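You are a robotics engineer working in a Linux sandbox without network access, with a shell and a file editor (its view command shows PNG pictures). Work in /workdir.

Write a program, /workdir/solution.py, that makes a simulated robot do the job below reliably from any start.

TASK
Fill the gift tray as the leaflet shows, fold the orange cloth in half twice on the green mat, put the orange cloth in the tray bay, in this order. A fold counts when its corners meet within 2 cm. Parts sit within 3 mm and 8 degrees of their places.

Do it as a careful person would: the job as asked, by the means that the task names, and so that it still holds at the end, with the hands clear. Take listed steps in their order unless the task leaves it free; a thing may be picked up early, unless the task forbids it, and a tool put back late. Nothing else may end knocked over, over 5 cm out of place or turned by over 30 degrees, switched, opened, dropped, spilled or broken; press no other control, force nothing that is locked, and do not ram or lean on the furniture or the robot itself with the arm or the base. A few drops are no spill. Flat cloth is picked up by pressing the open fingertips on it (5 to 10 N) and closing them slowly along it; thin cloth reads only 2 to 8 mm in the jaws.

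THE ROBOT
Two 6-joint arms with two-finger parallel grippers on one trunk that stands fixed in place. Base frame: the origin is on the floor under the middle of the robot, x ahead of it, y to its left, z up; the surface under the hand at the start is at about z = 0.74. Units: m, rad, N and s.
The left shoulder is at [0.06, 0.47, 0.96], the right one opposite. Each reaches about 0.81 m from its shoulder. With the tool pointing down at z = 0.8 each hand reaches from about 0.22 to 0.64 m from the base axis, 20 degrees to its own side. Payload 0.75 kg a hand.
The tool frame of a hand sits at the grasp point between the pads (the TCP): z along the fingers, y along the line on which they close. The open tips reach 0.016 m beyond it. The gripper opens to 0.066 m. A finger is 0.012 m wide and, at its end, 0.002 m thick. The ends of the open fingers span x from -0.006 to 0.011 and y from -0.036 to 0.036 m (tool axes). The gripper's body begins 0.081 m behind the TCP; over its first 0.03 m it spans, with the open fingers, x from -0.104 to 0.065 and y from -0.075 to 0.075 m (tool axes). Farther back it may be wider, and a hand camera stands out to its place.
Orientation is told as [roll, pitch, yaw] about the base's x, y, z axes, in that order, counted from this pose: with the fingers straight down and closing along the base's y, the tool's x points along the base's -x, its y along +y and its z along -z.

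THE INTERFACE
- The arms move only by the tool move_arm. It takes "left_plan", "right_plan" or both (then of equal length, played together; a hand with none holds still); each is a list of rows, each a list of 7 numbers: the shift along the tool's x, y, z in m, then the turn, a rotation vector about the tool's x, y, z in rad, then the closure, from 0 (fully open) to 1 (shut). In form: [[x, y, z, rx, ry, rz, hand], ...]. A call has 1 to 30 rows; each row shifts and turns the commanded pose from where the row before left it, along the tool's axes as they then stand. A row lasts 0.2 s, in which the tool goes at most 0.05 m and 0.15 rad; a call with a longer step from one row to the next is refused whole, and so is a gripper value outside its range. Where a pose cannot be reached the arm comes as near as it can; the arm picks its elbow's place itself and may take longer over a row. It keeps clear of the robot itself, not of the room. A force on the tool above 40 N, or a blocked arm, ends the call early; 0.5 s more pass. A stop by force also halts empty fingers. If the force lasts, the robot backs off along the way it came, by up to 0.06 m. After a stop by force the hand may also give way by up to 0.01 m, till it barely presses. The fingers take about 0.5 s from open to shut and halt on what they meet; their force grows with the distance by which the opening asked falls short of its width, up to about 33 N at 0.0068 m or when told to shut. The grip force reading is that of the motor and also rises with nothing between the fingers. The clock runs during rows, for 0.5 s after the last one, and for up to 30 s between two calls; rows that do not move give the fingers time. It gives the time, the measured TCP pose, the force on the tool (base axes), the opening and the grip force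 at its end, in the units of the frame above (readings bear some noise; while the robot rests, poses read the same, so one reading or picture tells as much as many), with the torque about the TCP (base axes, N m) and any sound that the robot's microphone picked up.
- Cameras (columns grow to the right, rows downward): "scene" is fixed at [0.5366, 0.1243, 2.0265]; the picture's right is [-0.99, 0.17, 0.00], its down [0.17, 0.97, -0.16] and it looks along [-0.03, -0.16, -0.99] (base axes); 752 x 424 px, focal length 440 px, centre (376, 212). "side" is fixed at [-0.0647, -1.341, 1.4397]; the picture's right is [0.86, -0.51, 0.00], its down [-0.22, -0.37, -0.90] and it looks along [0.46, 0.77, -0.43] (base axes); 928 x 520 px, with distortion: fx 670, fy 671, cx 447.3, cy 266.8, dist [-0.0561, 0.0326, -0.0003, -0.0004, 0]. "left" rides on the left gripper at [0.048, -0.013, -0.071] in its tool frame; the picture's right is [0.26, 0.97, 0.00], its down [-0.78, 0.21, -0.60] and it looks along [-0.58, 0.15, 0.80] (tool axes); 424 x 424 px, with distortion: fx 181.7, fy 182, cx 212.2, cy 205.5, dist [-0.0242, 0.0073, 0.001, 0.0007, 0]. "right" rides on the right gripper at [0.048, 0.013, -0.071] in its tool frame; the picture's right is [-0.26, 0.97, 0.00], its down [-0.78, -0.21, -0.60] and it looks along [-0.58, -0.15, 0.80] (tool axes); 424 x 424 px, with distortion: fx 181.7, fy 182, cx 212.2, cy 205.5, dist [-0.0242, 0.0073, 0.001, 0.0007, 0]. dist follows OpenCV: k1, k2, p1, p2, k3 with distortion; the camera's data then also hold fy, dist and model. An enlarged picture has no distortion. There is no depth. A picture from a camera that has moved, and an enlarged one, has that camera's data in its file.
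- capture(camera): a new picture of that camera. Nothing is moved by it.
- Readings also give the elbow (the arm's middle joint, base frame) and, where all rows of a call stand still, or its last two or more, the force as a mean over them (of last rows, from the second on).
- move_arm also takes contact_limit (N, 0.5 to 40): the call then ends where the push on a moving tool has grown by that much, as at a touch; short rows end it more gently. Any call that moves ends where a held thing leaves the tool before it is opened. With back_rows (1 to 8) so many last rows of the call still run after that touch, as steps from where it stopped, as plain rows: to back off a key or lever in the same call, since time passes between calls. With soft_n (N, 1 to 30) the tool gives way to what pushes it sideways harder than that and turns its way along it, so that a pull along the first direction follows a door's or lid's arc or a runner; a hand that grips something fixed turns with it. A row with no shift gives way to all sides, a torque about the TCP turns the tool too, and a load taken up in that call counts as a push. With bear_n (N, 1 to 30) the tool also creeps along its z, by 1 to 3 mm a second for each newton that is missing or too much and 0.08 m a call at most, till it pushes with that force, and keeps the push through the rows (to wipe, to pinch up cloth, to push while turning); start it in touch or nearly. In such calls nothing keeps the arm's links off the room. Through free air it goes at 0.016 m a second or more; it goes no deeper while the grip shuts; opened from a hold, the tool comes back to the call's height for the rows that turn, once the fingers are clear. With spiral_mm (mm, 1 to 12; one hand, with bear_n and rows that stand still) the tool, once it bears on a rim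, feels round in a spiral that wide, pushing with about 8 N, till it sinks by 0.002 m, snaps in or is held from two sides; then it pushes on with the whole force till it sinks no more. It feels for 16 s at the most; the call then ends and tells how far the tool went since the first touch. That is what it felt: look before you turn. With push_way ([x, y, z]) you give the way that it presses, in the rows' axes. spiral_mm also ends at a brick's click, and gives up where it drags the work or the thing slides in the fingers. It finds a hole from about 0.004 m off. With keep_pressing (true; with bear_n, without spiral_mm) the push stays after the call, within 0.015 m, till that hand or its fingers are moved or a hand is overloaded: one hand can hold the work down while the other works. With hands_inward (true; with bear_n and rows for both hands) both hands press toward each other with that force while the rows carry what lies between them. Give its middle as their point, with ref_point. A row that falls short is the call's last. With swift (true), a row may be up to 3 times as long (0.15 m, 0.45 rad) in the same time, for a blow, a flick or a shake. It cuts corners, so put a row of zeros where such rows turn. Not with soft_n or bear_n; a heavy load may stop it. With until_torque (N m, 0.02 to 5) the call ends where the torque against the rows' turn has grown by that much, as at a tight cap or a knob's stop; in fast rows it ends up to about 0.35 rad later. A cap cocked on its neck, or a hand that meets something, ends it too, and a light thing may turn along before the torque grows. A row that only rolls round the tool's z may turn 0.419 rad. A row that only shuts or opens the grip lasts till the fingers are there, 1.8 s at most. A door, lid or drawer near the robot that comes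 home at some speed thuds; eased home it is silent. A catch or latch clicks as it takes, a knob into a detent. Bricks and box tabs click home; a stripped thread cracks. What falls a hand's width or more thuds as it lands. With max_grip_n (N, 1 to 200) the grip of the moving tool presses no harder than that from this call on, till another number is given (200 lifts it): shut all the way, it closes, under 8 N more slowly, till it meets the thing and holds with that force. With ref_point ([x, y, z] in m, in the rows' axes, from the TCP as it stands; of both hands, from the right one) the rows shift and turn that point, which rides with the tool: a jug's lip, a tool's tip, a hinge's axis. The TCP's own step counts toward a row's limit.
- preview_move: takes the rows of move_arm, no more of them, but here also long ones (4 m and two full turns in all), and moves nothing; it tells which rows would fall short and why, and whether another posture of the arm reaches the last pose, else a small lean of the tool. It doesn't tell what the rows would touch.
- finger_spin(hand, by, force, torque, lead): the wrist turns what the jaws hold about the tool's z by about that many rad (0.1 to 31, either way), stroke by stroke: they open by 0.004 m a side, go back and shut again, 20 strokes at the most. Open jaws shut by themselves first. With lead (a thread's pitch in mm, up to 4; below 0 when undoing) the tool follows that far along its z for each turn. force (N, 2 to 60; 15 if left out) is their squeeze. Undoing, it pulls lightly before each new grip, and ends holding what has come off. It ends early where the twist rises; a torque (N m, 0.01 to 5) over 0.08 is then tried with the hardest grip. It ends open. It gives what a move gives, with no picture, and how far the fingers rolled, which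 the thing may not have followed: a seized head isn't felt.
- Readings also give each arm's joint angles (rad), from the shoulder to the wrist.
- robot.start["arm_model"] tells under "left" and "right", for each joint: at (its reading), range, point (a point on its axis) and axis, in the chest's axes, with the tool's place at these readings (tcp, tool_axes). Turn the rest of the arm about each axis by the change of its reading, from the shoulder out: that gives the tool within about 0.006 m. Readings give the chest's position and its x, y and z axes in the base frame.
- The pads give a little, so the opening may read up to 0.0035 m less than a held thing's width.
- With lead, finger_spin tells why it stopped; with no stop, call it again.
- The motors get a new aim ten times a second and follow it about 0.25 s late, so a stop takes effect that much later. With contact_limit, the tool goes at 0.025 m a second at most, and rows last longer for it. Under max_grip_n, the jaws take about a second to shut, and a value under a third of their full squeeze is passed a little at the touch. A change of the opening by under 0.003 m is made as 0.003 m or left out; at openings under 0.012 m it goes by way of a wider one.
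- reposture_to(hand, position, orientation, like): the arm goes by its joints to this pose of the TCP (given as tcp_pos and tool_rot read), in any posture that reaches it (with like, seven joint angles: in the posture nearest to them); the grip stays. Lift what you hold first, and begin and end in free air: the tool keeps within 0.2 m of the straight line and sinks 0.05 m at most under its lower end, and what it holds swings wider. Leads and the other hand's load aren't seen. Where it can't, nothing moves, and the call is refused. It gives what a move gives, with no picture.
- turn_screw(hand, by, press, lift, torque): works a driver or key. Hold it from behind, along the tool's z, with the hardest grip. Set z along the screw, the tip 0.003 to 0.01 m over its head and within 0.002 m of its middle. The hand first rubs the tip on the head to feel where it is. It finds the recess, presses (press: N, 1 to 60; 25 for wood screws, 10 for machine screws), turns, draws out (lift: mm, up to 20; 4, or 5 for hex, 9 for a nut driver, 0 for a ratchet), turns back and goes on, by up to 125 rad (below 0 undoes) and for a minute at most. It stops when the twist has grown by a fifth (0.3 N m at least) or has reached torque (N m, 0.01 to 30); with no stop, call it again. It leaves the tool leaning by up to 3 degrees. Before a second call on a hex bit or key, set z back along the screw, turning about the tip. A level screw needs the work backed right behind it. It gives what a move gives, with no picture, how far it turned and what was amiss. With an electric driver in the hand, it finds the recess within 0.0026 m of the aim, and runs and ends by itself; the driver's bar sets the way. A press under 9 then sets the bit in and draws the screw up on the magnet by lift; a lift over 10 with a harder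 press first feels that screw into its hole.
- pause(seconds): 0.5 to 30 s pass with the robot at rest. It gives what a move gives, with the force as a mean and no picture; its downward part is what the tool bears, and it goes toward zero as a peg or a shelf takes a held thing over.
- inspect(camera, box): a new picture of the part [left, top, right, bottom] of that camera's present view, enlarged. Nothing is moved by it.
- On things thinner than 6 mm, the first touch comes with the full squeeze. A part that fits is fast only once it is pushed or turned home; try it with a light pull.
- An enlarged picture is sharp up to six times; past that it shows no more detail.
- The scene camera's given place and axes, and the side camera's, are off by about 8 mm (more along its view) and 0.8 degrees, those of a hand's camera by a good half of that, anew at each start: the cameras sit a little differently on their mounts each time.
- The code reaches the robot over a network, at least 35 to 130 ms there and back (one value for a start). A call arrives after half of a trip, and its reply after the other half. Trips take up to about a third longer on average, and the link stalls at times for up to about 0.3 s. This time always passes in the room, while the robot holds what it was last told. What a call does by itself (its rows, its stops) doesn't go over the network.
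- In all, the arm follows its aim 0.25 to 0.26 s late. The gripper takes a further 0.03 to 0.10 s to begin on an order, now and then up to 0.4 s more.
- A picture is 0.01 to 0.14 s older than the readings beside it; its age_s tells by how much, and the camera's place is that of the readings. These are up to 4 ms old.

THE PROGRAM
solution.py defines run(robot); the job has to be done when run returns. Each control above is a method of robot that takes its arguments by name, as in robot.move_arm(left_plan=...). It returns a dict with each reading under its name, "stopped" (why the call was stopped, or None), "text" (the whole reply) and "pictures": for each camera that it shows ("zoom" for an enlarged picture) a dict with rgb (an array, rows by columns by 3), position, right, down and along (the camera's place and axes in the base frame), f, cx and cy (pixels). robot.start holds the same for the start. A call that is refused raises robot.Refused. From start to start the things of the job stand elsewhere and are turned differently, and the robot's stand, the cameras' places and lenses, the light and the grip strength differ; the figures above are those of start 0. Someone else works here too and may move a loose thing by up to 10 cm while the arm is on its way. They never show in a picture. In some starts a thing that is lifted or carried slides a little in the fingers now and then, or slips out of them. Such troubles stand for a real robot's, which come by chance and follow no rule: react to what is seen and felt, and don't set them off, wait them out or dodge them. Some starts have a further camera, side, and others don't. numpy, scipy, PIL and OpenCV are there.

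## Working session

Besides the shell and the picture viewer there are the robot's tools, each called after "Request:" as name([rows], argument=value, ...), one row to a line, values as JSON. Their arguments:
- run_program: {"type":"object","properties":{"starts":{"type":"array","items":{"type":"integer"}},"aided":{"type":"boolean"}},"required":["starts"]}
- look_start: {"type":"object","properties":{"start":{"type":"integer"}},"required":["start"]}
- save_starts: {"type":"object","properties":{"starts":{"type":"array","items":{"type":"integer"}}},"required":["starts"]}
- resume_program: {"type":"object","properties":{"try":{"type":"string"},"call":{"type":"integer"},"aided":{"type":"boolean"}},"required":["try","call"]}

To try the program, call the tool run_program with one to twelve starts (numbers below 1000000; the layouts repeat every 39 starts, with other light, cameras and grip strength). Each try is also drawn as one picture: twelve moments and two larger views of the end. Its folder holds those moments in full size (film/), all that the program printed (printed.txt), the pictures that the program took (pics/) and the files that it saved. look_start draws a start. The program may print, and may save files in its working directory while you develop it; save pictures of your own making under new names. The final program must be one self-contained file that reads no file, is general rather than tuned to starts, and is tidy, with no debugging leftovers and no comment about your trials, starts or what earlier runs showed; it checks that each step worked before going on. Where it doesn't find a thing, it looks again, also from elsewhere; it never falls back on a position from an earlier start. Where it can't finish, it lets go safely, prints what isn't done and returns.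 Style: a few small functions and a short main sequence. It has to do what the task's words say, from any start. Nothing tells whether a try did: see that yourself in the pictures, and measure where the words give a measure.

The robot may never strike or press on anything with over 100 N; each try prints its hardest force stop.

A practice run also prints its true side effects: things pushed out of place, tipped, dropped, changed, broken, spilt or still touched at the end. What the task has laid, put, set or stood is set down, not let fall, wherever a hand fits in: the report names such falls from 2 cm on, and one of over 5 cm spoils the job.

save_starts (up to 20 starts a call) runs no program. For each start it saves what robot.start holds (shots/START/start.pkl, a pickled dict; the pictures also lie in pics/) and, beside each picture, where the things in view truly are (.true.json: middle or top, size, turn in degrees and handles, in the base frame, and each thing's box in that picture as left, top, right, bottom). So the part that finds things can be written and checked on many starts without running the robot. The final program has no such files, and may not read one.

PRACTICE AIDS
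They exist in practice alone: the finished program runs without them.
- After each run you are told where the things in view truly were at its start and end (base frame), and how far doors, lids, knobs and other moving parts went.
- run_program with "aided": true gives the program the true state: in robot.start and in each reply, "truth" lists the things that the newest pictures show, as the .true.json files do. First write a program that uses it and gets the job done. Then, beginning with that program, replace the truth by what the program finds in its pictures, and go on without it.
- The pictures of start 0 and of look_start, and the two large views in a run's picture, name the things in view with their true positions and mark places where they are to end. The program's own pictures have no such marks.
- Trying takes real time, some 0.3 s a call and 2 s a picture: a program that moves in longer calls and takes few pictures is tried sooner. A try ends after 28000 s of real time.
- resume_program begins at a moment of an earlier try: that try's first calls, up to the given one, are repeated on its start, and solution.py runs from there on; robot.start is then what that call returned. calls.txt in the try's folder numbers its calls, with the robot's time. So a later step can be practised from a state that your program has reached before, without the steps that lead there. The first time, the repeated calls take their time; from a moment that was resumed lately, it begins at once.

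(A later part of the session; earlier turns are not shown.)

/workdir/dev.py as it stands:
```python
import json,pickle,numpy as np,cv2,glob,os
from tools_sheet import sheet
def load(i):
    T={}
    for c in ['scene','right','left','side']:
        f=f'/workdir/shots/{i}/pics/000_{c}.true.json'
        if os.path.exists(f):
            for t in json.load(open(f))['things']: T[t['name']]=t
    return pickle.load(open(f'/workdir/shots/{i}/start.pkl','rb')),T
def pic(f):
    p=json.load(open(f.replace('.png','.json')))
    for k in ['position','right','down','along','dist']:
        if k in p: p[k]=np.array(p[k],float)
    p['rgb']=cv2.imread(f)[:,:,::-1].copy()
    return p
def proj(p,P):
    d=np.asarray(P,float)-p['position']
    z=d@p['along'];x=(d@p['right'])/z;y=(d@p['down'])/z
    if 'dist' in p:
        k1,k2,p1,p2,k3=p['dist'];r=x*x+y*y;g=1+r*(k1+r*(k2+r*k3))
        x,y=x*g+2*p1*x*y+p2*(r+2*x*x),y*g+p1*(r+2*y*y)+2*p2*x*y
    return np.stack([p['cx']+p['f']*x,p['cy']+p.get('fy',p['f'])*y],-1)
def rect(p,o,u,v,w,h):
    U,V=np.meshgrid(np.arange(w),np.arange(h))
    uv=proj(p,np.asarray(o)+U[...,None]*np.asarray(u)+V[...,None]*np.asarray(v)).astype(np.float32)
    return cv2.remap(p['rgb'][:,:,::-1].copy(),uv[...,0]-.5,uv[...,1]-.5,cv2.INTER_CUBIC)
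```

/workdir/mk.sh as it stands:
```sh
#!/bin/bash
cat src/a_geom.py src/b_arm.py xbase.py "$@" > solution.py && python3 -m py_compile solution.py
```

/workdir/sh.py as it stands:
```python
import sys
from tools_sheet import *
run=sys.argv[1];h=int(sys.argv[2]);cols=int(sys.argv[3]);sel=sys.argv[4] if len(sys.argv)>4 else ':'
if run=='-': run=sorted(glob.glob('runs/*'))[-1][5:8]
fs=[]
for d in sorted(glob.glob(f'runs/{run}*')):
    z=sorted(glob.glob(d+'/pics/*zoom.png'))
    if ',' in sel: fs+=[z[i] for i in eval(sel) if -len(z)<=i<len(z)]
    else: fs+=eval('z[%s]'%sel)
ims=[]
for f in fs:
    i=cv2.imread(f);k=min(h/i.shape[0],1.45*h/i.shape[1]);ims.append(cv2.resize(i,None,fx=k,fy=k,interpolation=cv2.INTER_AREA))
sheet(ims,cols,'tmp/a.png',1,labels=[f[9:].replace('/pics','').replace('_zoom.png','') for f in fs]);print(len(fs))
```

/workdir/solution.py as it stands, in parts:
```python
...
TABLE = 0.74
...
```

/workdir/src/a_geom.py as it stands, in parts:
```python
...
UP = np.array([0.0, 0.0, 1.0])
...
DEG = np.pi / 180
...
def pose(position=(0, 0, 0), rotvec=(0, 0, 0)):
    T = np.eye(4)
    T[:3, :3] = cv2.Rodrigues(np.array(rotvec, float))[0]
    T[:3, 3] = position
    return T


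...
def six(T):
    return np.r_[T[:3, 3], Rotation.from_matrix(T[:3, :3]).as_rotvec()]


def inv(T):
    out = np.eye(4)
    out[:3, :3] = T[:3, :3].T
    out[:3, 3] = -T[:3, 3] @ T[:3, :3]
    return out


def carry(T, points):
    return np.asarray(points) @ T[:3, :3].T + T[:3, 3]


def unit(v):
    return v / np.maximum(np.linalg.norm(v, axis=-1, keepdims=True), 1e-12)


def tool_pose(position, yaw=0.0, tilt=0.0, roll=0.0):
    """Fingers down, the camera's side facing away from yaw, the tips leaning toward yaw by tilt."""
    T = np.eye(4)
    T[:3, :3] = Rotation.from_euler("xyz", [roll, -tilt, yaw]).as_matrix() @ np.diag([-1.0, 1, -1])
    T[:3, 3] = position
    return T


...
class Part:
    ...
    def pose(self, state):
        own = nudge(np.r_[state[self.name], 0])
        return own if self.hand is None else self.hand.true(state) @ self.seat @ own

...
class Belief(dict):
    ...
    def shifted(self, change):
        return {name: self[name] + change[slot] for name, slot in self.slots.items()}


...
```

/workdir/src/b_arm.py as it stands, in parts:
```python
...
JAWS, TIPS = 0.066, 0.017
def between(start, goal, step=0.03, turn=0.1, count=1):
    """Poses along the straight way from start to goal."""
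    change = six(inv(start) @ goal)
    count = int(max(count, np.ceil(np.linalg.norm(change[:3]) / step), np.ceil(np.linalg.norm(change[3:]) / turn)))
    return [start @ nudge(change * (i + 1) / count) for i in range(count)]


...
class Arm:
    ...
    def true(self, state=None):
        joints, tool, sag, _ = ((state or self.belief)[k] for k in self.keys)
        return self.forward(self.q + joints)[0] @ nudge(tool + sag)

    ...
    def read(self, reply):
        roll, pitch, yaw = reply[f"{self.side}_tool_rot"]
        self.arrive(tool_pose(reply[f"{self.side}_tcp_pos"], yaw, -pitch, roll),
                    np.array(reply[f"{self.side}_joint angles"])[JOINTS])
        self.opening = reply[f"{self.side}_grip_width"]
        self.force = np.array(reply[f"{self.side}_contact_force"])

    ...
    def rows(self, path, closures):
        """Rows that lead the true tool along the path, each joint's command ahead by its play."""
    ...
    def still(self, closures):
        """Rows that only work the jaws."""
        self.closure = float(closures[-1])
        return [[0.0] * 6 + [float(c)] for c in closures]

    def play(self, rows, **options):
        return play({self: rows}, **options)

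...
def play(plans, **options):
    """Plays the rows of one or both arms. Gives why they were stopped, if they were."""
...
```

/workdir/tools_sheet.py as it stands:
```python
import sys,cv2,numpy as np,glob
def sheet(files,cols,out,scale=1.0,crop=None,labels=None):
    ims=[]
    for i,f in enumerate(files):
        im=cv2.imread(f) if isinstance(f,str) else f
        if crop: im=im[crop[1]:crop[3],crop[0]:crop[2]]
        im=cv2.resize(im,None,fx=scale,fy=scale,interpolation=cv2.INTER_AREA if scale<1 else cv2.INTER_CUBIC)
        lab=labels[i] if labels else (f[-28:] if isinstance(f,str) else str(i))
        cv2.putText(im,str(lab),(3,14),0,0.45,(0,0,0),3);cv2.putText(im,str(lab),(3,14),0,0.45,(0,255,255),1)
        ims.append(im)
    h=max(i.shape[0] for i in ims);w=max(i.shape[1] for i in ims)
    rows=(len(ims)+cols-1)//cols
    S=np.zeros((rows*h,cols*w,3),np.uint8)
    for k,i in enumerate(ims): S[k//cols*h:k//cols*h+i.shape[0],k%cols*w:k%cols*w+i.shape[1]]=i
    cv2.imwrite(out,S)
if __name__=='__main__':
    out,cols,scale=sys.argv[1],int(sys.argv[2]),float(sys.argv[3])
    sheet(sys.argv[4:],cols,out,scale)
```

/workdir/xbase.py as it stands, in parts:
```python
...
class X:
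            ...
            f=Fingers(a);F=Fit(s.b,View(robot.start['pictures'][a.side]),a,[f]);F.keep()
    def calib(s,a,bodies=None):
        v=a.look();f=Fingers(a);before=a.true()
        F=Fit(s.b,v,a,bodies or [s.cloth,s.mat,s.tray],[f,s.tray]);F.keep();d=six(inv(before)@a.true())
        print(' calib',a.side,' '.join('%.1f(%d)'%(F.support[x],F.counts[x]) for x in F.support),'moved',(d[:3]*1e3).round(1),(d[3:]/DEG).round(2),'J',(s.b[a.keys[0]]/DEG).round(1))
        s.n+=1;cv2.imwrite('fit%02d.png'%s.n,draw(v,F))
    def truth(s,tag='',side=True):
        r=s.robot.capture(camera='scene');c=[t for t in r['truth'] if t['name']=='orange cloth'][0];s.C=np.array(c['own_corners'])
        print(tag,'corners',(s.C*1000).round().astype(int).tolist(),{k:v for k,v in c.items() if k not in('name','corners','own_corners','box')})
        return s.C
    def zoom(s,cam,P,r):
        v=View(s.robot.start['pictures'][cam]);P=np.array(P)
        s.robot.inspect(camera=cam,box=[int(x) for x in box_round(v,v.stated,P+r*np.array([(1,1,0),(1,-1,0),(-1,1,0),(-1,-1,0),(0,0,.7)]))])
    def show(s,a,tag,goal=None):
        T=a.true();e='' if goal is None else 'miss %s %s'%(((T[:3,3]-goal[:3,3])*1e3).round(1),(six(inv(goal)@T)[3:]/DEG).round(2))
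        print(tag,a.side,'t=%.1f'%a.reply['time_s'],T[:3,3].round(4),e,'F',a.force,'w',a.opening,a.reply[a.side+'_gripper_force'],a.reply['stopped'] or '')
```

View /workdir/tmp/a.png

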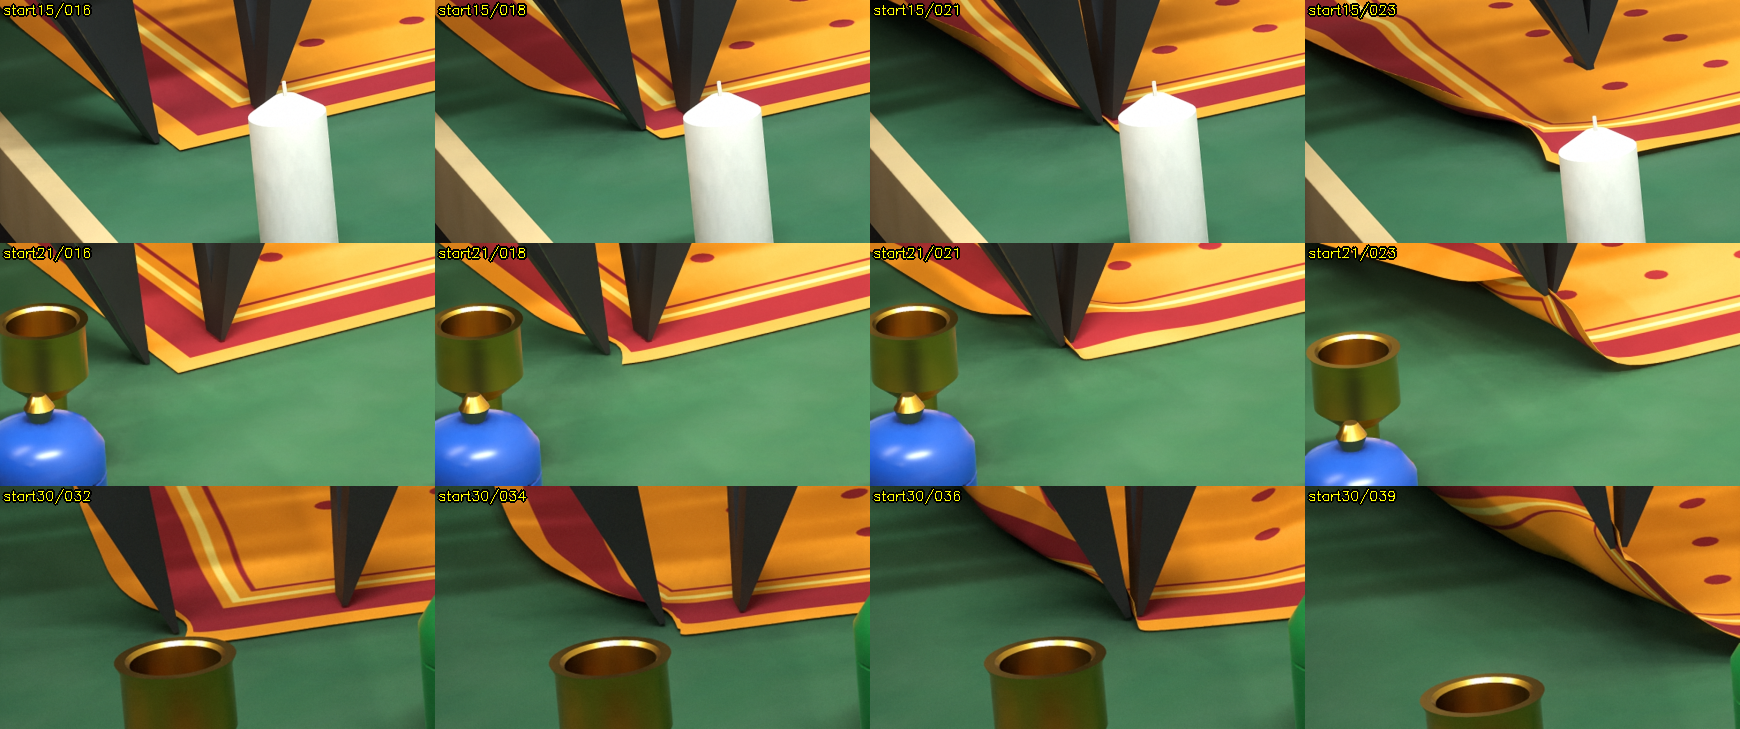

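```bash
cd /workdir && cat > x2.py <<'EOF'
def together(paths,closure=None,**kw):
    return play({a:a.rows(p,a.closure if closure is None else closure) for a,p in paths.items()},**kw)
def both_go(goals,closure=None,step=.03,**kw):
    n=max(len(between(a.true(),g,step)) for a,g in goals.items())
    return together({a:between(a.true(),g,step,count=n) for a,g in goals.items()},closure,**kw)
TIP=pose((.0035,0,TIPS))
def tip_pose(p,yaw,tilt=0,roll=0):
    return tool_pose(p,yaw,tilt,roll)@inv(TIP)
def tip(a): return (a.true()@TIP)[:3,3]
def stretch(a,T): return np.linalg.norm(carry(T,[0,0,-.2])-a.shoulder)
def leaned(a,p,yaw,least=0,roll=0):
    for t in np.arange(least,45*DEG,DEG):
        T=tip_pose(p,yaw,t,roll)
        if stretch(a,T)<.58: break
    return T
def pinch(x,G,opening=.066,f=7,n=12,cal=True):
    g0=1-opening/JAWS
    both_go({a:shifted(g,UP*.06) for a,g in G.items()},g0)
    for a in G: cal and x.calib(a,quiet=True)
    both_go({a:shifted(g,UP*.012) for a,g in G.items()},step=.015)
    both_go({a:shifted(g,UP*.002) for a,g in G.items()},step=.004)
    play({a:a.still([g0]*4) for a in G},bear_n=f)
    for a in G: x.show(a,'bear',G[a])
    play({a:a.still([*np.linspace(g0,1,n)[1:],1]) for a in G},bear_n=f)
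    for a in G: x.show(a,'shut',G[a])
def park(x): both_go({x.l:tool_pose([.25,.45,1.0],-30*DEG),x.r:tool_pose([.25,-.45,1.0],30*DEG)},step=.04)
def prep(x):
    c=x.C.mean(0)
    both_go({x.l:tool_pose(c+[-.1,.17,.2],-30*DEG),x.r:tool_pose([.33,-.3,.95],10*DEG)});x.calib(x.l,quiet=True);x.calib(x.r,quiet=True)
EOF
python3 - <<'EOF'
s=open('/workdir/xbase.py').read()
s=s.replace("def calib(s,a,bodies=None):","def calib(s,a,bodies=None,quiet=False):").replace("        print(' calib'","        quiet or print(' calib'")
s=s.replace("a.reply['stopped'] or '')","(a.reply['stopped'] or '')[:70])")
s=s.replace("print(tag,a.side,'t=%.1f'%a.reply['time_s'],T[:3,3].round(4),e,'F',a.force,","print(tag,a.side[0],'t=%.0f'%a.reply['time_s'],e or T[:3,3].round(3),'Fz',a.force[2],")
s=s.replace("(six(inv(goal)@T)[3:]/DEG).round(2))","(six(inv(goal)@T)[3:]/DEG).round(1))")
s=s.replace("print(tag,'corners',(s.C*1000).round().astype(int).tolist(),{k:v for k,v in c.items() if k not in('name','corners','own_corners','box')})","tag and print(tag,' '.join('%d,%d,%d'%tuple(p) for p in ((s.C-[0,0,.74])*1000).round()),'top %d'%((c['top_z']-.74)*1000),'open',c['lies_open'])")
open('/workdir/xbase.py','w').write(s)
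EOF
cat > x4r.py <<'EOF'
def run(robot):
    x=X(robot);prep(x);l,r=x.l,x.r
    V={5:[('x',.005,.015),('x',.005,.035)],7:[('x',.02,.035),('x',.02,.015)],21:[('y',.005,.015),('y',.005,.035)],27:[('d',.012,0),('d',.03,0)],35:[('a',.04,0),('a',.055,0)]}[x.id]
    C=x.truth('start');u=unit(C[2]-C[1]);v=np.cross(UP,u);yaw=np.arctan2(u[1],u[0]);G={}
    for a,s,P,(kind,e,side) in zip((l,r),(1,-1),C,V):
        print(a.side,kind,e,side);w=-s*v;d=unit(u+w)
        if kind=='x': G[a]=leaned(a,P+u*(e+.033)+w*side,yaw-s*90*DEG,5*DEG)
        if kind=='y': G[a]=leaned(a,P+w*(e+.033)+u*side,yaw)
        if kind=='d': G[a]=leaned(a,P+d*(e+.033),yaw+s*45*DEG)
        if kind=='a': G[a]=leaned(a,P+d*e,yaw-s*45*DEG)
    pinch(x,G);x.truth('shut');x.zoom('side',tip(r),.06)
    both_go({a:shifted(a.true(),UP*.06+u*.02) for a in G});C=x.truth('lifted');x.zoom('side',tip(r)-UP*.03,.07);x.zoom('side',tip(l)-UP*.03,.07)
    for a,P in zip((l,r),C): x.show(a,'lifted');print('corner-tip',((P-tip(a))*1e3).round())
    both_go({a:shifted(G[a],UP*.01) for a in G});play({a:a.still([.6,.2]) for a in G});both_go({a:shifted(G[a],UP*.1) for a in G});park(x)
    C=x.truth('released');x.zoom('scene',C.mean(0),.18)
EOF
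./mk.sh x2.py x4r.py
```

```text
(no output)
```

Request:
run_program(starts=[5,7,21,27,35], aided=true)

```text
start 5: the program ran to its end; ended at 31 s after 23 calls; force stops 0; side effects: none; picture: runs/013_start5/film.png
truly, at the start (base frame, m): incense stand middle [0.571, -0.185, 0.757], turned -166.0 degrees; blue powder jar middle [0.32, -0.198, 0.765], turned -90.0 degrees; brass bell middle [0.617, -0.125, 0.779], turned -62.0 degrees; green powder jar middle [0.441, -0.178, 0.765], turned 174.0 degrees; brass candlestick middle [0.299, -0.141, 0.763], turned -158.0 degrees; white candle middle [0.416, -0.128, 0.765], turned -14.0 degrees; stubby incense stick middle [0.486, -0.141, 0.758], turned 44.0 degrees; orange cloth middle [0.451, 0.092, 0.742], its own corners [[0.266, 0.24, 0.74], [0.297, -0.089, 0.74], [0.636, -0.057, 0.74], [0.604, 0.272, 0.74]], 100% lying open; green mat top [0.547, -0.08, 0.74], turned -90.0 degrees; tray bay top [0.365, -0.385, 0.745], turned -90.0 degrees; red-lined gift tray middle [0.396, -0.385, 0.752], turned -90.0 degrees; leaflet middle [0.772, -0.26, 0.873], turned -94.0 degrees
truly, at the end (base frame, m): incense stand middle [0.571, -0.185, 0.757], turned -166.0 degrees; blue powder jar middle [0.32, -0.198, 0.765], turned -90.0 degrees; brass bell middle [0.617, -0.125, 0.779], turned -62.0 degrees; green powder jar middle [0.441, -0.178, 0.765], turned 174.0 degrees; brass candlestick middle [0.299, -0.141, 0.763], turned -158.0 degrees; white candle middle [0.416, -0.128, 0.765], turned -14.0 degrees; stubby incense stick middle [0.486, -0.141, 0.758], turned 44.0 degrees; orange cloth middle [0.427, 0.093, 0.742], its own corners [[0.29, 0.241, 0.74], [0.316, -0.079, 0.74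], [0.608, -0.057, 0.74], [0.568, 0.281, 0.74]], 89% lying open; green mat top [0.547, -0.08, 0.74], turned -90.0 degrees; tray bay top [0.365, -0.385, 0.745], turned -90.0 degrees; red-lined gift tray middle [0.396, -0.385, 0.752], turned -90.0 degrees; floor fan vanes middle [0.447, 0.785, 0.99], turned to 0.0 degrees (shut 0.0, open 180.0); gold parcel middle [0.337, -0.775, 0.757], turned -85.0 degrees
truly, parts that move: floor fan vanes turns from 0 (shut) to 180 (open) degrees: 0 at the start, 0 to 0 on the way, 0 at the end
start 266,240,0 297,-89,0 636,-57,0 604,272,0 top 17 open 1.0
left x 0.005 0.015
right x 0.005 0.035
bear l t=12 miss [ 0.7 -0.2  0.3] [-0.3 -0.2 -0.2] Fz 15.5 w 0.0661 0.2 
bear r t=12 miss [ 0.4  3.7 -0.7] [ 0.2 -0.5 -0.3] Fz 12.0 w 0.0661 0.1 
shut l t=21 miss [ 0.8 -1.2  0.4] [-0.3 -0.4 -0.1] Fz 10.8 w 0.0016 29.9 
shut r t=21 miss [ 0.2  8.9 -0.4] [ 0.5 -1.2 -0.5] Fz 9.4 w 0.0016 30.3 
shut 303,240,0 322,-75,0 610,-56,0 568,282,0 top 28 open 0.88
lifted 317,245,51 336,-79,48 610,-56,0 568,281,0 top 71 open 0.8
lifted l t=23 [0.322 0.229 0.811] Fz -6.4 w 0.0016 29.7 
corner-tip [-4. 14. -3.]
lifted r t=23 [ 0.349 -0.046  0.799] Fz -5.2 w 0.0016 30.0 
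corner-tip [-13. -31.   6.]
released 290,241,0 316,-79,0 608,-57,0 568,281,0 top 21 open 0.89

start 7: the program ran to its end; ended at 30 s after 23 calls; force stops 0; side effects: none; picture: runs/013_start7/film.png
truly, at the start (base frame, m): incense stand middle [0.546, -0.181, 0.757], turned -30.0 degrees; blue powder jar middle [0.379, -0.103, 0.765], turned 17.0 degrees; brass bell middle [0.618, -0.109, 0.779], turned -124.0 degrees; green powder jar middle [0.47, -0.202, 0.765], turned 163.0 degrees; brass candlestick middle [0.455, -0.122, 0.763], turned -78.0 degrees; white candle middle [0.314, -0.145, 0.765], turned 74.0 degrees; stubby incense stick middle [0.633, -0.212, 0.758], turned -41.0 degrees; orange cloth middle [0.491, 0.099, 0.742], its own corners [[0.31, 0.251, 0.74], [0.333, -0.078, 0.74], [0.672, -0.055, 0.74], [0.649, 0.275, 0.74]], 100% lying open; green mat top [0.547, -0.08, 0.74], turned -90.0 degrees; tray bay top [0.365, -0.385, 0.745], turned -90.0 degrees; red-lined gift tray middle [0.396, -0.385, 0.752], turned -90.0 degrees
truly, at the end (base frame, m): incense stand middle [0.546, -0.181, 0.757], turned -30.0 degrees; blue powder jar middle [0.379, -0.103, 0.765], turned 17.0 degrees; brass bell middle [0.618, -0.109, 0.779], turned -124.0 degrees; green powder jar middle [0.47, -0.202, 0.765], turned 163.0 degrees; brass candlestick middle [0.455, -0.122, 0.763], turned -78.0 degrees; white candle middle [0.314, -0.145, 0.765], turned 74.0 degrees; stubby incense stick middle [0.633, -0.212, 0.758], turned -41.0 degrees; orange cloth middle [0.479, 0.087, 0.742], its own corners [[0.337, 0.237, 0.74], [0.341, -0.07, 0.74], [0.637, -0.086, 0.74], [0.646, 0.253, 0.74]], 92% lying open; green mat top [0.547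, -0.08, 0.74], turned -90.0 degrees; tray bay top [0.365, -0.385, 0.745], turned -90.0 degrees; red-lined gift tray middle [0.396, -0.385, 0.752], turned -90.0 degrees; floor fan vanes middle [0.447, 0.784, 0.99], turned to 0.0 degrees (shut 0.0, open 180.0); gold parcel middle [0.337, -0.775, 0.757], turned -85.0 degrees; wick packet middle [0.447, -0.775, 0.755], turned -93.0 degrees
truly, parts that move: floor fan vanes turns from 0 (shut) to 180 (open) degrees: 0 at the start, 0 to 0 on the way, 0 at the end
start 310,251,0 333,-78,0 672,-55,0 649,275,0 top 17 open 1.0
left x 0.02 0.035
right x 0.02 0.015
bear l t=12 miss [ 2.8 -1.8  0.6] [-0.3 -0.2  0.5] Fz 14.7 w 0.0659 0.1 
bear r t=12 miss [1.4 2.9 0.7] [ 0.2 -0.5  0.6] Fz 11.3 w 0.0659 0.1 
shut l t=21 miss [ 6.4 -4.2  0.6] [-1.  -0.9 -0. ] Fz 7.8 w 0.0 16.6 
shut r t=21 miss [0.6 7.4 0.7] [ 0.5 -0.8  0. ] Fz 10.0 w 0.0015 30.6 
shut 345,239,2 363,-64,0 638,-83,0 648,257,0 top 29 open 0.89
lifted 336,225,1 384,-72,30 646,-82,0 644,258,0 top 58 open 0.87
lifted l t=23 [0.387 0.219 0.805] Fz -6.6 w 0.0 17.1 
corner-tip [-51.   4. -47.]
lifted r t=23 [ 0.405 -0.056  0.799] Fz -5.7 w 0.0015 30.6 
corner-tip [-21. -14. -11.]
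released 337,237,0 341,-70,0 637,-86,0 646,253,0 top 26 open 0.92

start 21: the program ran to its end; ended at 25 s after 23 calls; force stops 0; side effects: none; picture: runs/013_start21/film.png
truly, at the start (base frame, m): incense stand middle [0.586, -0.159, 0.757], turned -109.0 degrees; blue powder jar middle [0.254, -0.215, 0.765], turned -44.0 degrees; brass bell middle [0.452, -0.237, 0.779], turned -36.0 degrees; green powder jar middle [0.527, -0.233, 0.765], turned 28.0 degrees; brass candlestick middle [0.275, -0.154, 0.763], turned 95.0 degrees; white candle middle [0.37, -0.26, 0.765], turned -4.0 degrees; stubby incense stick middle [0.513, -0.284, 0.758], turned -85.0 degrees; orange cloth middle [0.483, 0.07, 0.742], its own corners [[0.296, 0.215, 0.74], [0.332, -0.113, 0.74], [0.67, -0.077, 0.74], [0.634, 0.252, 0.74]], 100% lying open; green mat top [0.547, -0.13, 0.74], turned -90.0 degrees; tray bay top [0.365, -0.435, 0.745], turned -90.0 degrees; red-lined gift tray middle [0.396, -0.435, 0.752], turned -90.0 degrees
truly, at the end (base frame, m): incense stand middle [0.586, -0.159, 0.757], turned -109.0 degrees; blue powder jar middle [0.254, -0.215, 0.765], turned -44.0 degrees; brass bell middle [0.452, -0.237, 0.779], turned -36.0 degrees; green powder jar middle [0.527, -0.233, 0.765], turned 28.0 degrees; brass candlestick middle [0.275, -0.154, 0.763], turned 95.0 degrees; white candle middle [0.37, -0.26, 0.765], turned -4.0 degrees; stubby incense stick middle [0.513, -0.284, 0.758], turned -85.0 degrees; orange cloth middle [0.475, 0.05, 0.743], its own corners [[0.293, 0.167, 0.74], [0.338, -0.104, 0.745], [0.666, -0.087, 0.74], [0.605, 0.247, 0.74]], 90% lying open; green mat top [0.547, -0.13, 0.74], turned -90.0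 degrees; tray bay top [0.365, -0.435, 0.745], turned -90.0 degrees; red-lined gift tray middle [0.396, -0.435, 0.752], turned -90.0 degrees; floor fan vanes middle [0.447, 0.734, 0.99], turned to 0.0 degrees (shut 0.0, open 180.0)
truly, parts that move: floor fan vanes turns from 0 (shut) to 180 (open) degrees: 0 at the start, 0 to 0 on the way, 0 at the end
start 296,215,0 332,-113,0 670,-77,0 634,252,0 top 18 open 1.0
left y 0.005 0.015
right y 0.005 0.035
bear l t=10 miss [-0.5 -0.   0.1] [ 0.5 -0.2  0.4] Fz 18.0 w 0.0661 0.0 
bear r t=10 miss [ 1.7 -0.8 -1.9] [ 0.2 -0.3 -0.9] Fz 11.9 w 0.0657 0.1 
shut l t=17 miss [-1.5 -1.5 -0.3] [ 0.5 -0.2  0.8] Fz 9.9 w 0.0 19.0 
shut r t=17 miss [ 1.7  3.5 -1.7] [-0.3 -0.8 -0.7] Fz 8.9 w 0.0015 33.0 
shut 299,178,0 332,-81,0 662,-89,0 617,248,0 top 25 open 0.9
lifted 293,160,0 353,-92,44 671,-84,0 603,249,0 top 56 open 0.88
lifted l t=18 [0.333 0.182 0.808] Fz -5.0 w 0.0 19.3 
corner-tip [-37. -22. -51.]
lifted r t=18 [ 0.386 -0.073  0.796] Fz -5.4 w 0.0015 32.5 
corner-tip [-29. -18.   5.]
released 293,167,0 338,-104,5 666,-87,0 605,247,0 top 24 open 0.9

start 27: the program ran to its end; ended at 25 s after 23 calls; force stops 0; side effects: none; picture: runs/013_start27/film.png
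truly, at the start (base frame, m): incense stand middle [0.525, -0.314, 0.757], turned -153.0 degrees; blue powder jar middle [0.499, -0.257, 0.765], turned -121.0 degrees; brass bell middle [0.665, -0.249, 0.779], turned 115.0 degrees; green powder jar middle [0.668, -0.36, 0.765], turned 100.0 degrees; brass candlestick middle [0.395, -0.237, 0.763], turned -125.0 degrees; white candle middle [0.453, -0.316, 0.765], turned 129.0 degrees; stubby incense stick middle [0.568, -0.272, 0.758], turned 13.0 degrees; orange cloth middle [0.486, 0.018, 0.742], its own corners [[0.305, 0.17, 0.74], [0.327, -0.158, 0.74], [0.667, -0.136, 0.74], [0.644, 0.193, 0.74]], 100% lying open; green mat top [0.597, -0.18, 0.74], turned -90.0 degrees; tray bay top [0.415, -0.485, 0.745], turned -90.0 degrees; red-lined gift tray middle [0.446, -0.485, 0.752], turned -90.0 degrees
truly, at the end (base frame, m): incense stand middle [0.525, -0.314, 0.757], turned -153.0 degrees; blue powder jar middle [0.499, -0.257, 0.765], turned -121.0 degrees; brass bell middle [0.665, -0.249, 0.779], turned 115.0 degrees; green powder jar middle [0.668, -0.36, 0.765], turned 100.0 degrees; brass candlestick middle [0.395, -0.237, 0.763], turned -125.0 degrees; white candle middle [0.453, -0.316, 0.765], turned 129.0 degrees; stubby incense stick middle [0.568, -0.272, 0.758], turned 13.0 degrees; orange cloth middle [0.454, 0.029, 0.743], its own corners [[0.327, 0.144, 0.74], [0.344, -0.125, 0.74], [0.634, -0.121, 0.74], [0.592, 0.215, 0.74]], 85% lying open; green mat top [0.597, -0.18, 0.74], turned -90.0 degrees; tray bay top [0.415, -0.485, 0.745], turned -90.0 degrees; floor fan vanes middle [0.497, 0.684, 0.99], turned to 0.0 degrees (shut 0.0, open 180.0); red-lined gift tray middle [0.446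, -0.485, 0.752], turned -90.0 degrees
truly, parts that move: floor fan vanes turns from 0 (shut) to 180 (open) degrees: 0 at the start, 0 to 0 on the way, 0 at the end
start 305,170,0 327,-158,0 667,-136,0 644,193,0 top 18 open 1.0
left d 0.012 0
right d 0.03 0
bear l t=11 miss [-0.6 -0.2 -0.8] [ 0.4 -0.1  0.8] Fz 12.0 w 0.066 0.0 
bear r t=11 miss [ 1.  -0.9 -1.8] [-0.3  0.2  0.4] Fz 17.0 w 0.066 0.1 
shut l t=15 miss [-0.1 -1.2 -0.7] [ 0.6 -0.2  0.8] Fz 10.3 w 0.0017 33.0 
shut r t=15 miss [ 1.5  0.1 -2. ] [-0.5  0.6  0.2] Fz 11.6 w 0.0017 33.3 
shut 335,144,0 353,-133,0 642,-123,0 603,210,0 top 18 open 0.87
lifted 351,146,46 367,-133,46 639,-122,0 592,213,0 top 65 open 0.8
lifted l t=16 [0.357 0.143 0.807] Fz -5.7 w 0.0017 32.4 
corner-tip [-3.  5. -4.]
lifted r t=16 [ 0.386 -0.113  0.801] Fz -5.9 w 0.0017 32.8 
corner-tip [-16. -22.   2.]
released 327,144,0 344,-125,0 634,-121,0 592,215,0 top 29 open 0.85

start 35: the program ran to its end; ended at 28 s after 23 calls; force stops 0; side effects: none; picture: runs/013_start35/film.png
truly, at the start (base frame, m): incense stand middle [0.51, -0.214, 0.757], turned -70.0 degrees; blue powder jar middle [0.274, -0.192, 0.765], turned -10.0 degrees; brass bell middle [0.597, -0.267, 0.779], turned -163.0 degrees; green powder jar middle [0.403, -0.1, 0.765], turned -155.0 degrees; brass candlestick middle [0.296, -0.119, 0.763], turned -66.0 degrees; white candle middle [0.409, -0.196, 0.765], turned 29.0 degrees; stubby incense stick middle [0.552, -0.153, 0.758], turned -42.0 degrees; orange cloth middle [0.467, 0.124, 0.742], its own corners [[0.285, 0.275, 0.74], [0.31, -0.054, 0.74], [0.649, -0.029, 0.74], [0.624, 0.301, 0.74]], 100% lying open; green mat top [0.547, -0.08, 0.74], turned -90.0 degrees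; tray bay top [0.365, -0.385, 0.745], turned -90.0 degrees; red-lined gift tray middle [0.396, -0.385, 0.752], turned -90.0 degrees
truly, at the end (base frame, m): incense stand middle [0.51, -0.214, 0.757], turned -70.0 degrees; blue powder jar middle [0.274, -0.192, 0.765], turned -10.0 degrees; brass bell middle [0.597, -0.267, 0.779], turned -163.0 degrees; green powder jar middle [0.403, -0.1, 0.765], turned -155.0 degrees; brass candlestick middle [0.296, -0.119, 0.763], turned -66.0 degrees; white candle middle [0.409, -0.196, 0.765], turned 29.0 degrees; stubby incense stick middle [0.552, -0.153, 0.758], turned -42.0 degrees; orange cloth middle [0.447, 0.122, 0.743], its own corners [[0.284, 0.263, 0.765], [0.313, -0.027, 0.74], [0.612, -0.042, 0.74], [0.598, 0.298, 0.74]], 83% lying open; green mat top [0.547, -0.08, 0.74], turned -90.0 degrees; tray bay top [0.365, -0.385, 0.745], turned -90.0 degrees; red-lined gift tray middle [0.396, -0.385, 0.752], turned -90.0 degrees; floor fan vanes middle [0.447, 0.784, 0.99], turned to 0.0 degrees (shut 0.0, open 180.0); gold parcel middle [0.337, -0.775, 0.757], turned -85.0 degrees
truly, parts that move: floor fan vanes turns from 0 (shut) to 180 (open) degrees: 0 at the start, 0 to 0 on the way, 0 at the end
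start 285,275,0 310,-54,0 649,-29,0 624,301,0 top 17 open 1.0
left a 0.04 0
right a 0.055 0
bear l t=11 miss [ 2.4 -1.6 -1.1] [-0.3 -0.3  0.6] Fz 16.3 w 0.0658 0.1 
bear r t=11 miss [ 1.3  0.4 -0.9] [ 0.1 -0.7  0.5] Fz 13.4 w 0.066 0.0 
shut l t=17 miss [ 4.5 -7.1 -0.9] [-0.2 -1.3  0.3] Fz 9.4 w 0.0018 25.0 
shut r t=17 miss [ 0.4  3.3 -0.7] [-0.  -1.1  0. ] Fz 11.0 w 0.0016 24.7 
shut 291,251,24 320,-41,3 616,-43,0 600,297,0 top 24 open 0.83
lifted 306,253,77 341,-32,15 618,-43,0 601,296,0 top 76 open 0.79
lifted l t=19 [0.338 0.242 0.809] Fz -4.7 w 0.0018 24.9 
corner-tip [-29.   9.  25.]
lifted r t=19 [ 0.363 -0.009  0.798] Fz -4.4 w 0.0016 24.6 
corner-tip [-19. -20. -26.]
released 284,263,25 313,-27,0 612,-42,0 598,298,0 top 25 open 0.83
```

```bash
cd /workdir && python3 sh.py - 290 4
```

```text
20
```

View /workdir/tmp/a.png

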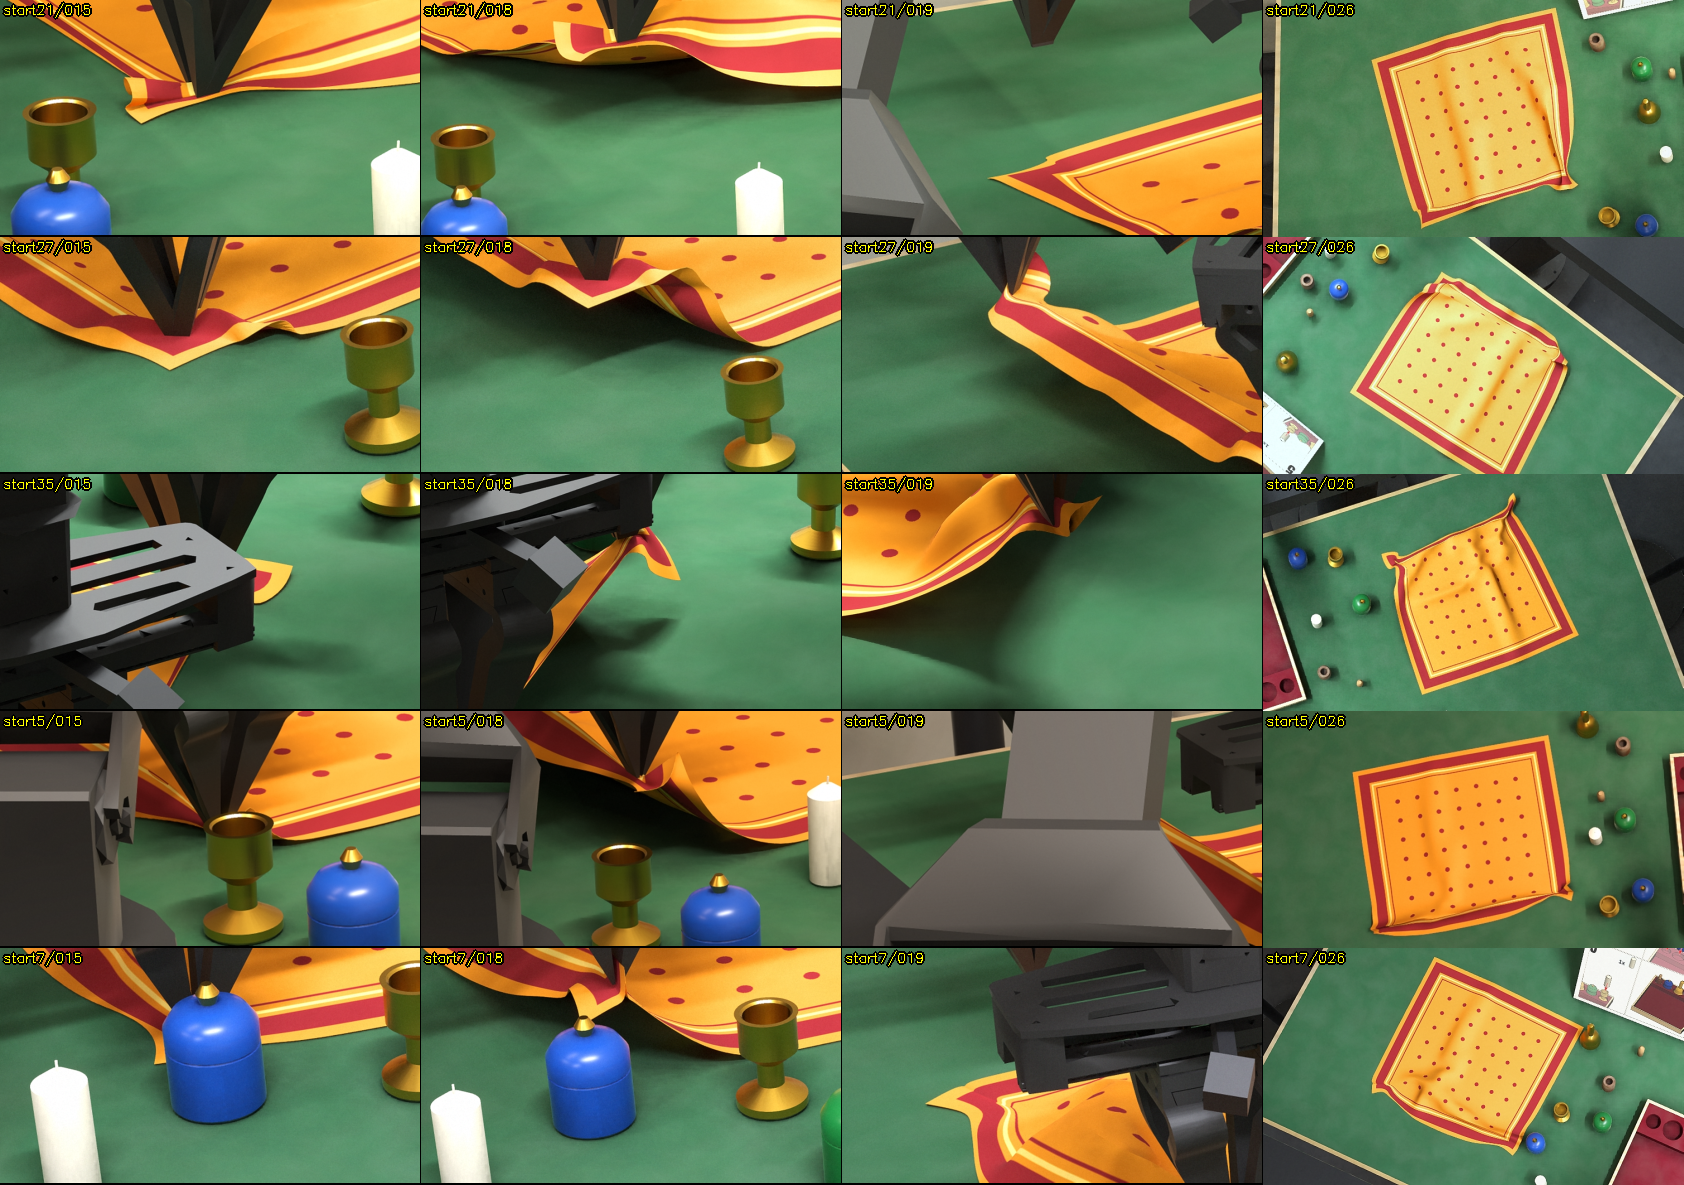

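```bash
cd /workdir && python3 - <<'EOF'
from dev import *
ims=[]
for i in (1,4,6,16,23,33):
    s,T=load(i);C=np.array(T['orange cloth']['own_corners']);p=s['pictures']['left']
    v=(C[0]-C[1]);L=np.linalg.norm(v);v/=L
    for a,b in ((C[0],C[1]),(C[3],C[2])):
        pass
    u=np.cross(v,[0,0,1.]);c=C.mean(0)
    im=rect(p,c+u*.19+v*.19,-v*.0007,-u*.0007,540,540);ims.append(im)
sheet(ims,3,'tmp/a.png',1)
EOF
```

```text
(no output)
```

View /workdir/tmp/a.png

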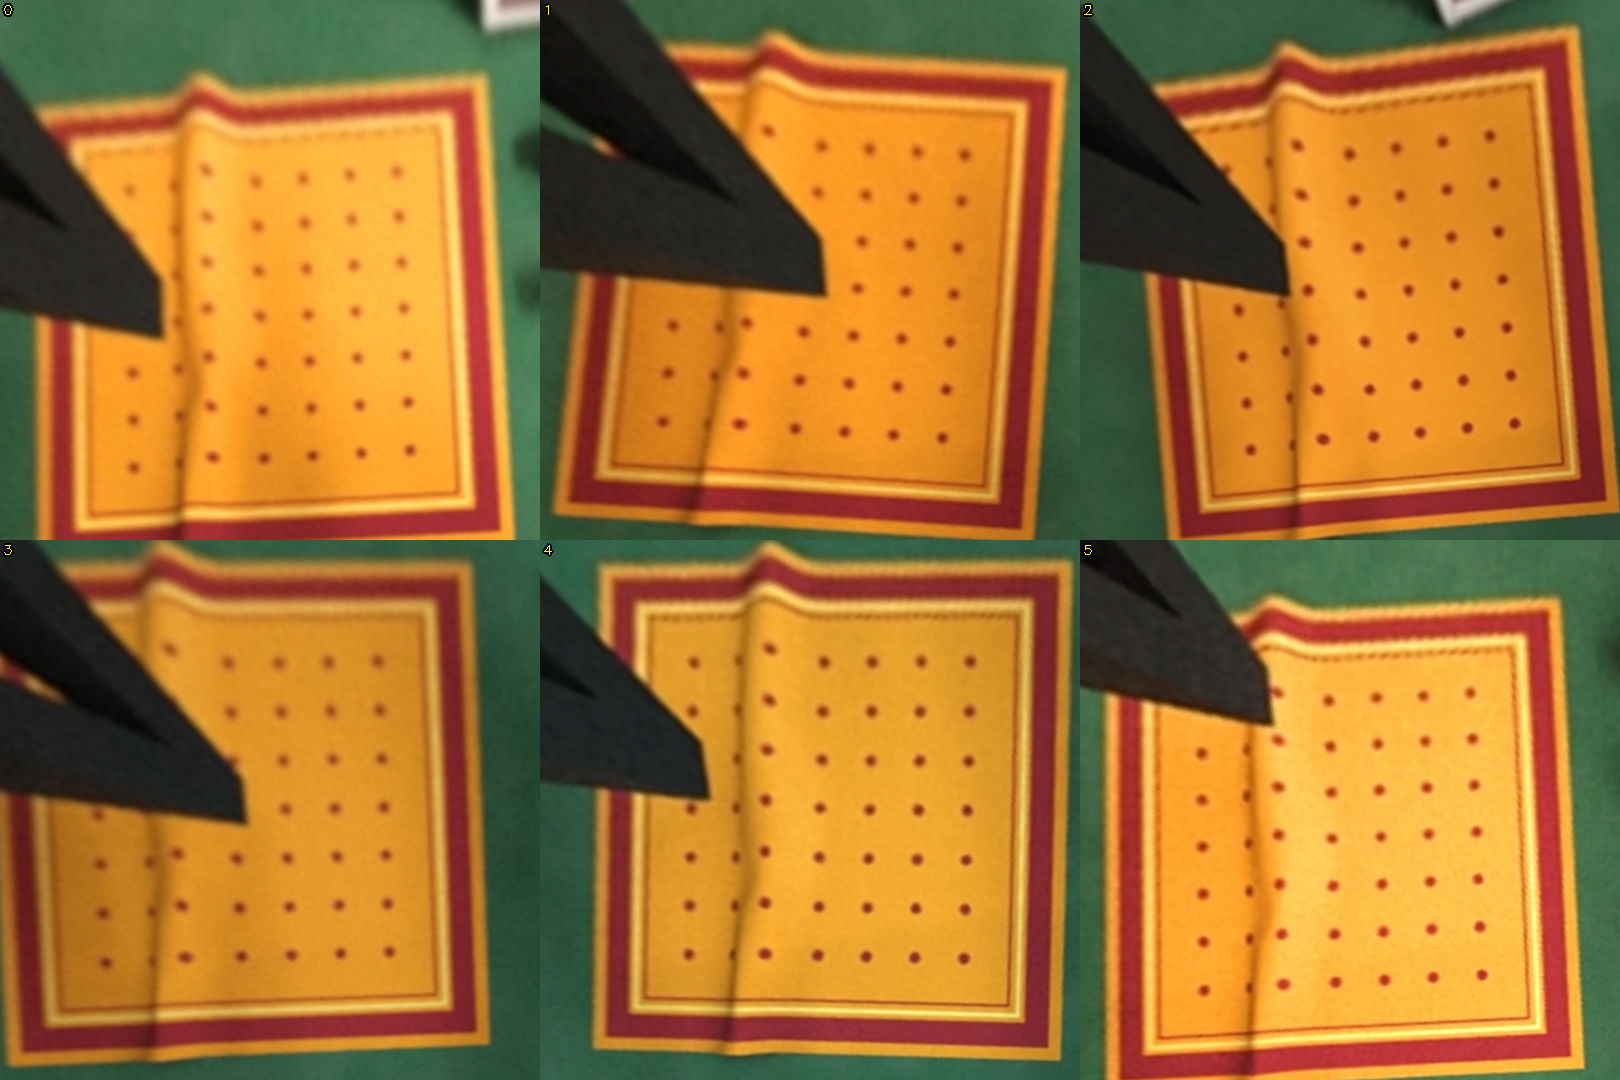

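```bash
cd /workdir && cat >> x2.py <<'EOF'
def fold1(x,opening=.058,inset=.028,ymid=.03,xe=.46,way=-1,roll=15*DEG):
    l,r=x.l,x.r;C=x.truth('start');u=unit(C[2]-C[1]);v=np.cross(UP,u);yaw=np.arctan2(u[1],u[0]);sg={l:1,r:-1}
    G={l:leaned(l,(C[0]+C[3])/2-v*inset,yaw-90*DEG,5*DEG),r:leaned(r,(C[1]+C[2])/2+v*inset,yaw+90*DEG,5*DEG)}
    pinch(x,G,opening);x.truth('shut');x.zoom('side',tip(r),.08)
    if min(l.opening,r.opening)<.0005: return False
    both_go({a:shifted(a.true(),UP*.08) for a in G},step=.02)
    half=.17-inset-.002
    def at(a,px,h,ro=0): return leaned(a,[px,ymid+sg[a]*half,TABLE+h],-sg[a]*90*DEG,10*DEG,ro*sg[a])
    both_go({a:at(a,xe-way*.02,.17) for a in G},step=.02);x.truth('hung');x.zoom('side',[xe,ymid,.78],.17)
    both_go({a:at(a,xe+way*.075,.075,way*roll/2) for a in G},step=.015);x.zoom('side',[xe,ymid,.74],.17)
    both_go({a:at(a,xe+way*.155,.008,way*roll) for a in G},step=.015);x.zoom('side',[xe-.08,ymid,.74],.17)
    for a in G: x.show(a,'laid',at(a,xe+way*.155,.008,way*roll))
    play({a:a.still([.85,.7]) for a in G})
    both_go({a:at(a,xe+way*.19,.012,way*roll) for a in G},step=.01)
    both_go({a:at(a,xe+way*.18,.1,0) for a in G});park(x)
    C=x.truth('folded');c=[xe+way*.07,ymid,.74];x.zoom('scene',c,.19);x.zoom('side',c,.17)
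    print('gaps',((C[0]-C[3])*1e3).round(),((C[1]-C[2])*1e3).round())
    return True
EOF
cat > x5r.py <<'EOF'
def run(robot):
    x=X(robot);prep(x)
    V={30:dict(opening=.058),20:dict(opening=.066),2:dict(opening=.058,way=1,xe=.3,ymid=.06,inset=.04)}[x.id]
    fold1(x,**V)
EOF
./mk.sh x2.py x5r.py; python3 - <<'EOF'
exec(open('/workdir/solution.py').read())
print(tip_pose([0,0,0],-90*DEG,0,.3)[:3,2],tip_pose([0,0,0],90*DEG,0,-.3)[:3,2])
EOF
```

```text
[ 0.29552021  0.         -0.95533649] [ 0.29552021 -0.         -0.95533649]
```

```bash
cd /workdir && sed -i 's/10\*DEG,ro\*sg\[a\])/10*DEG,-ro*sg[a])/' x2.py && ./mk.sh x2.py x5r.py
```

```text
(no output)
```

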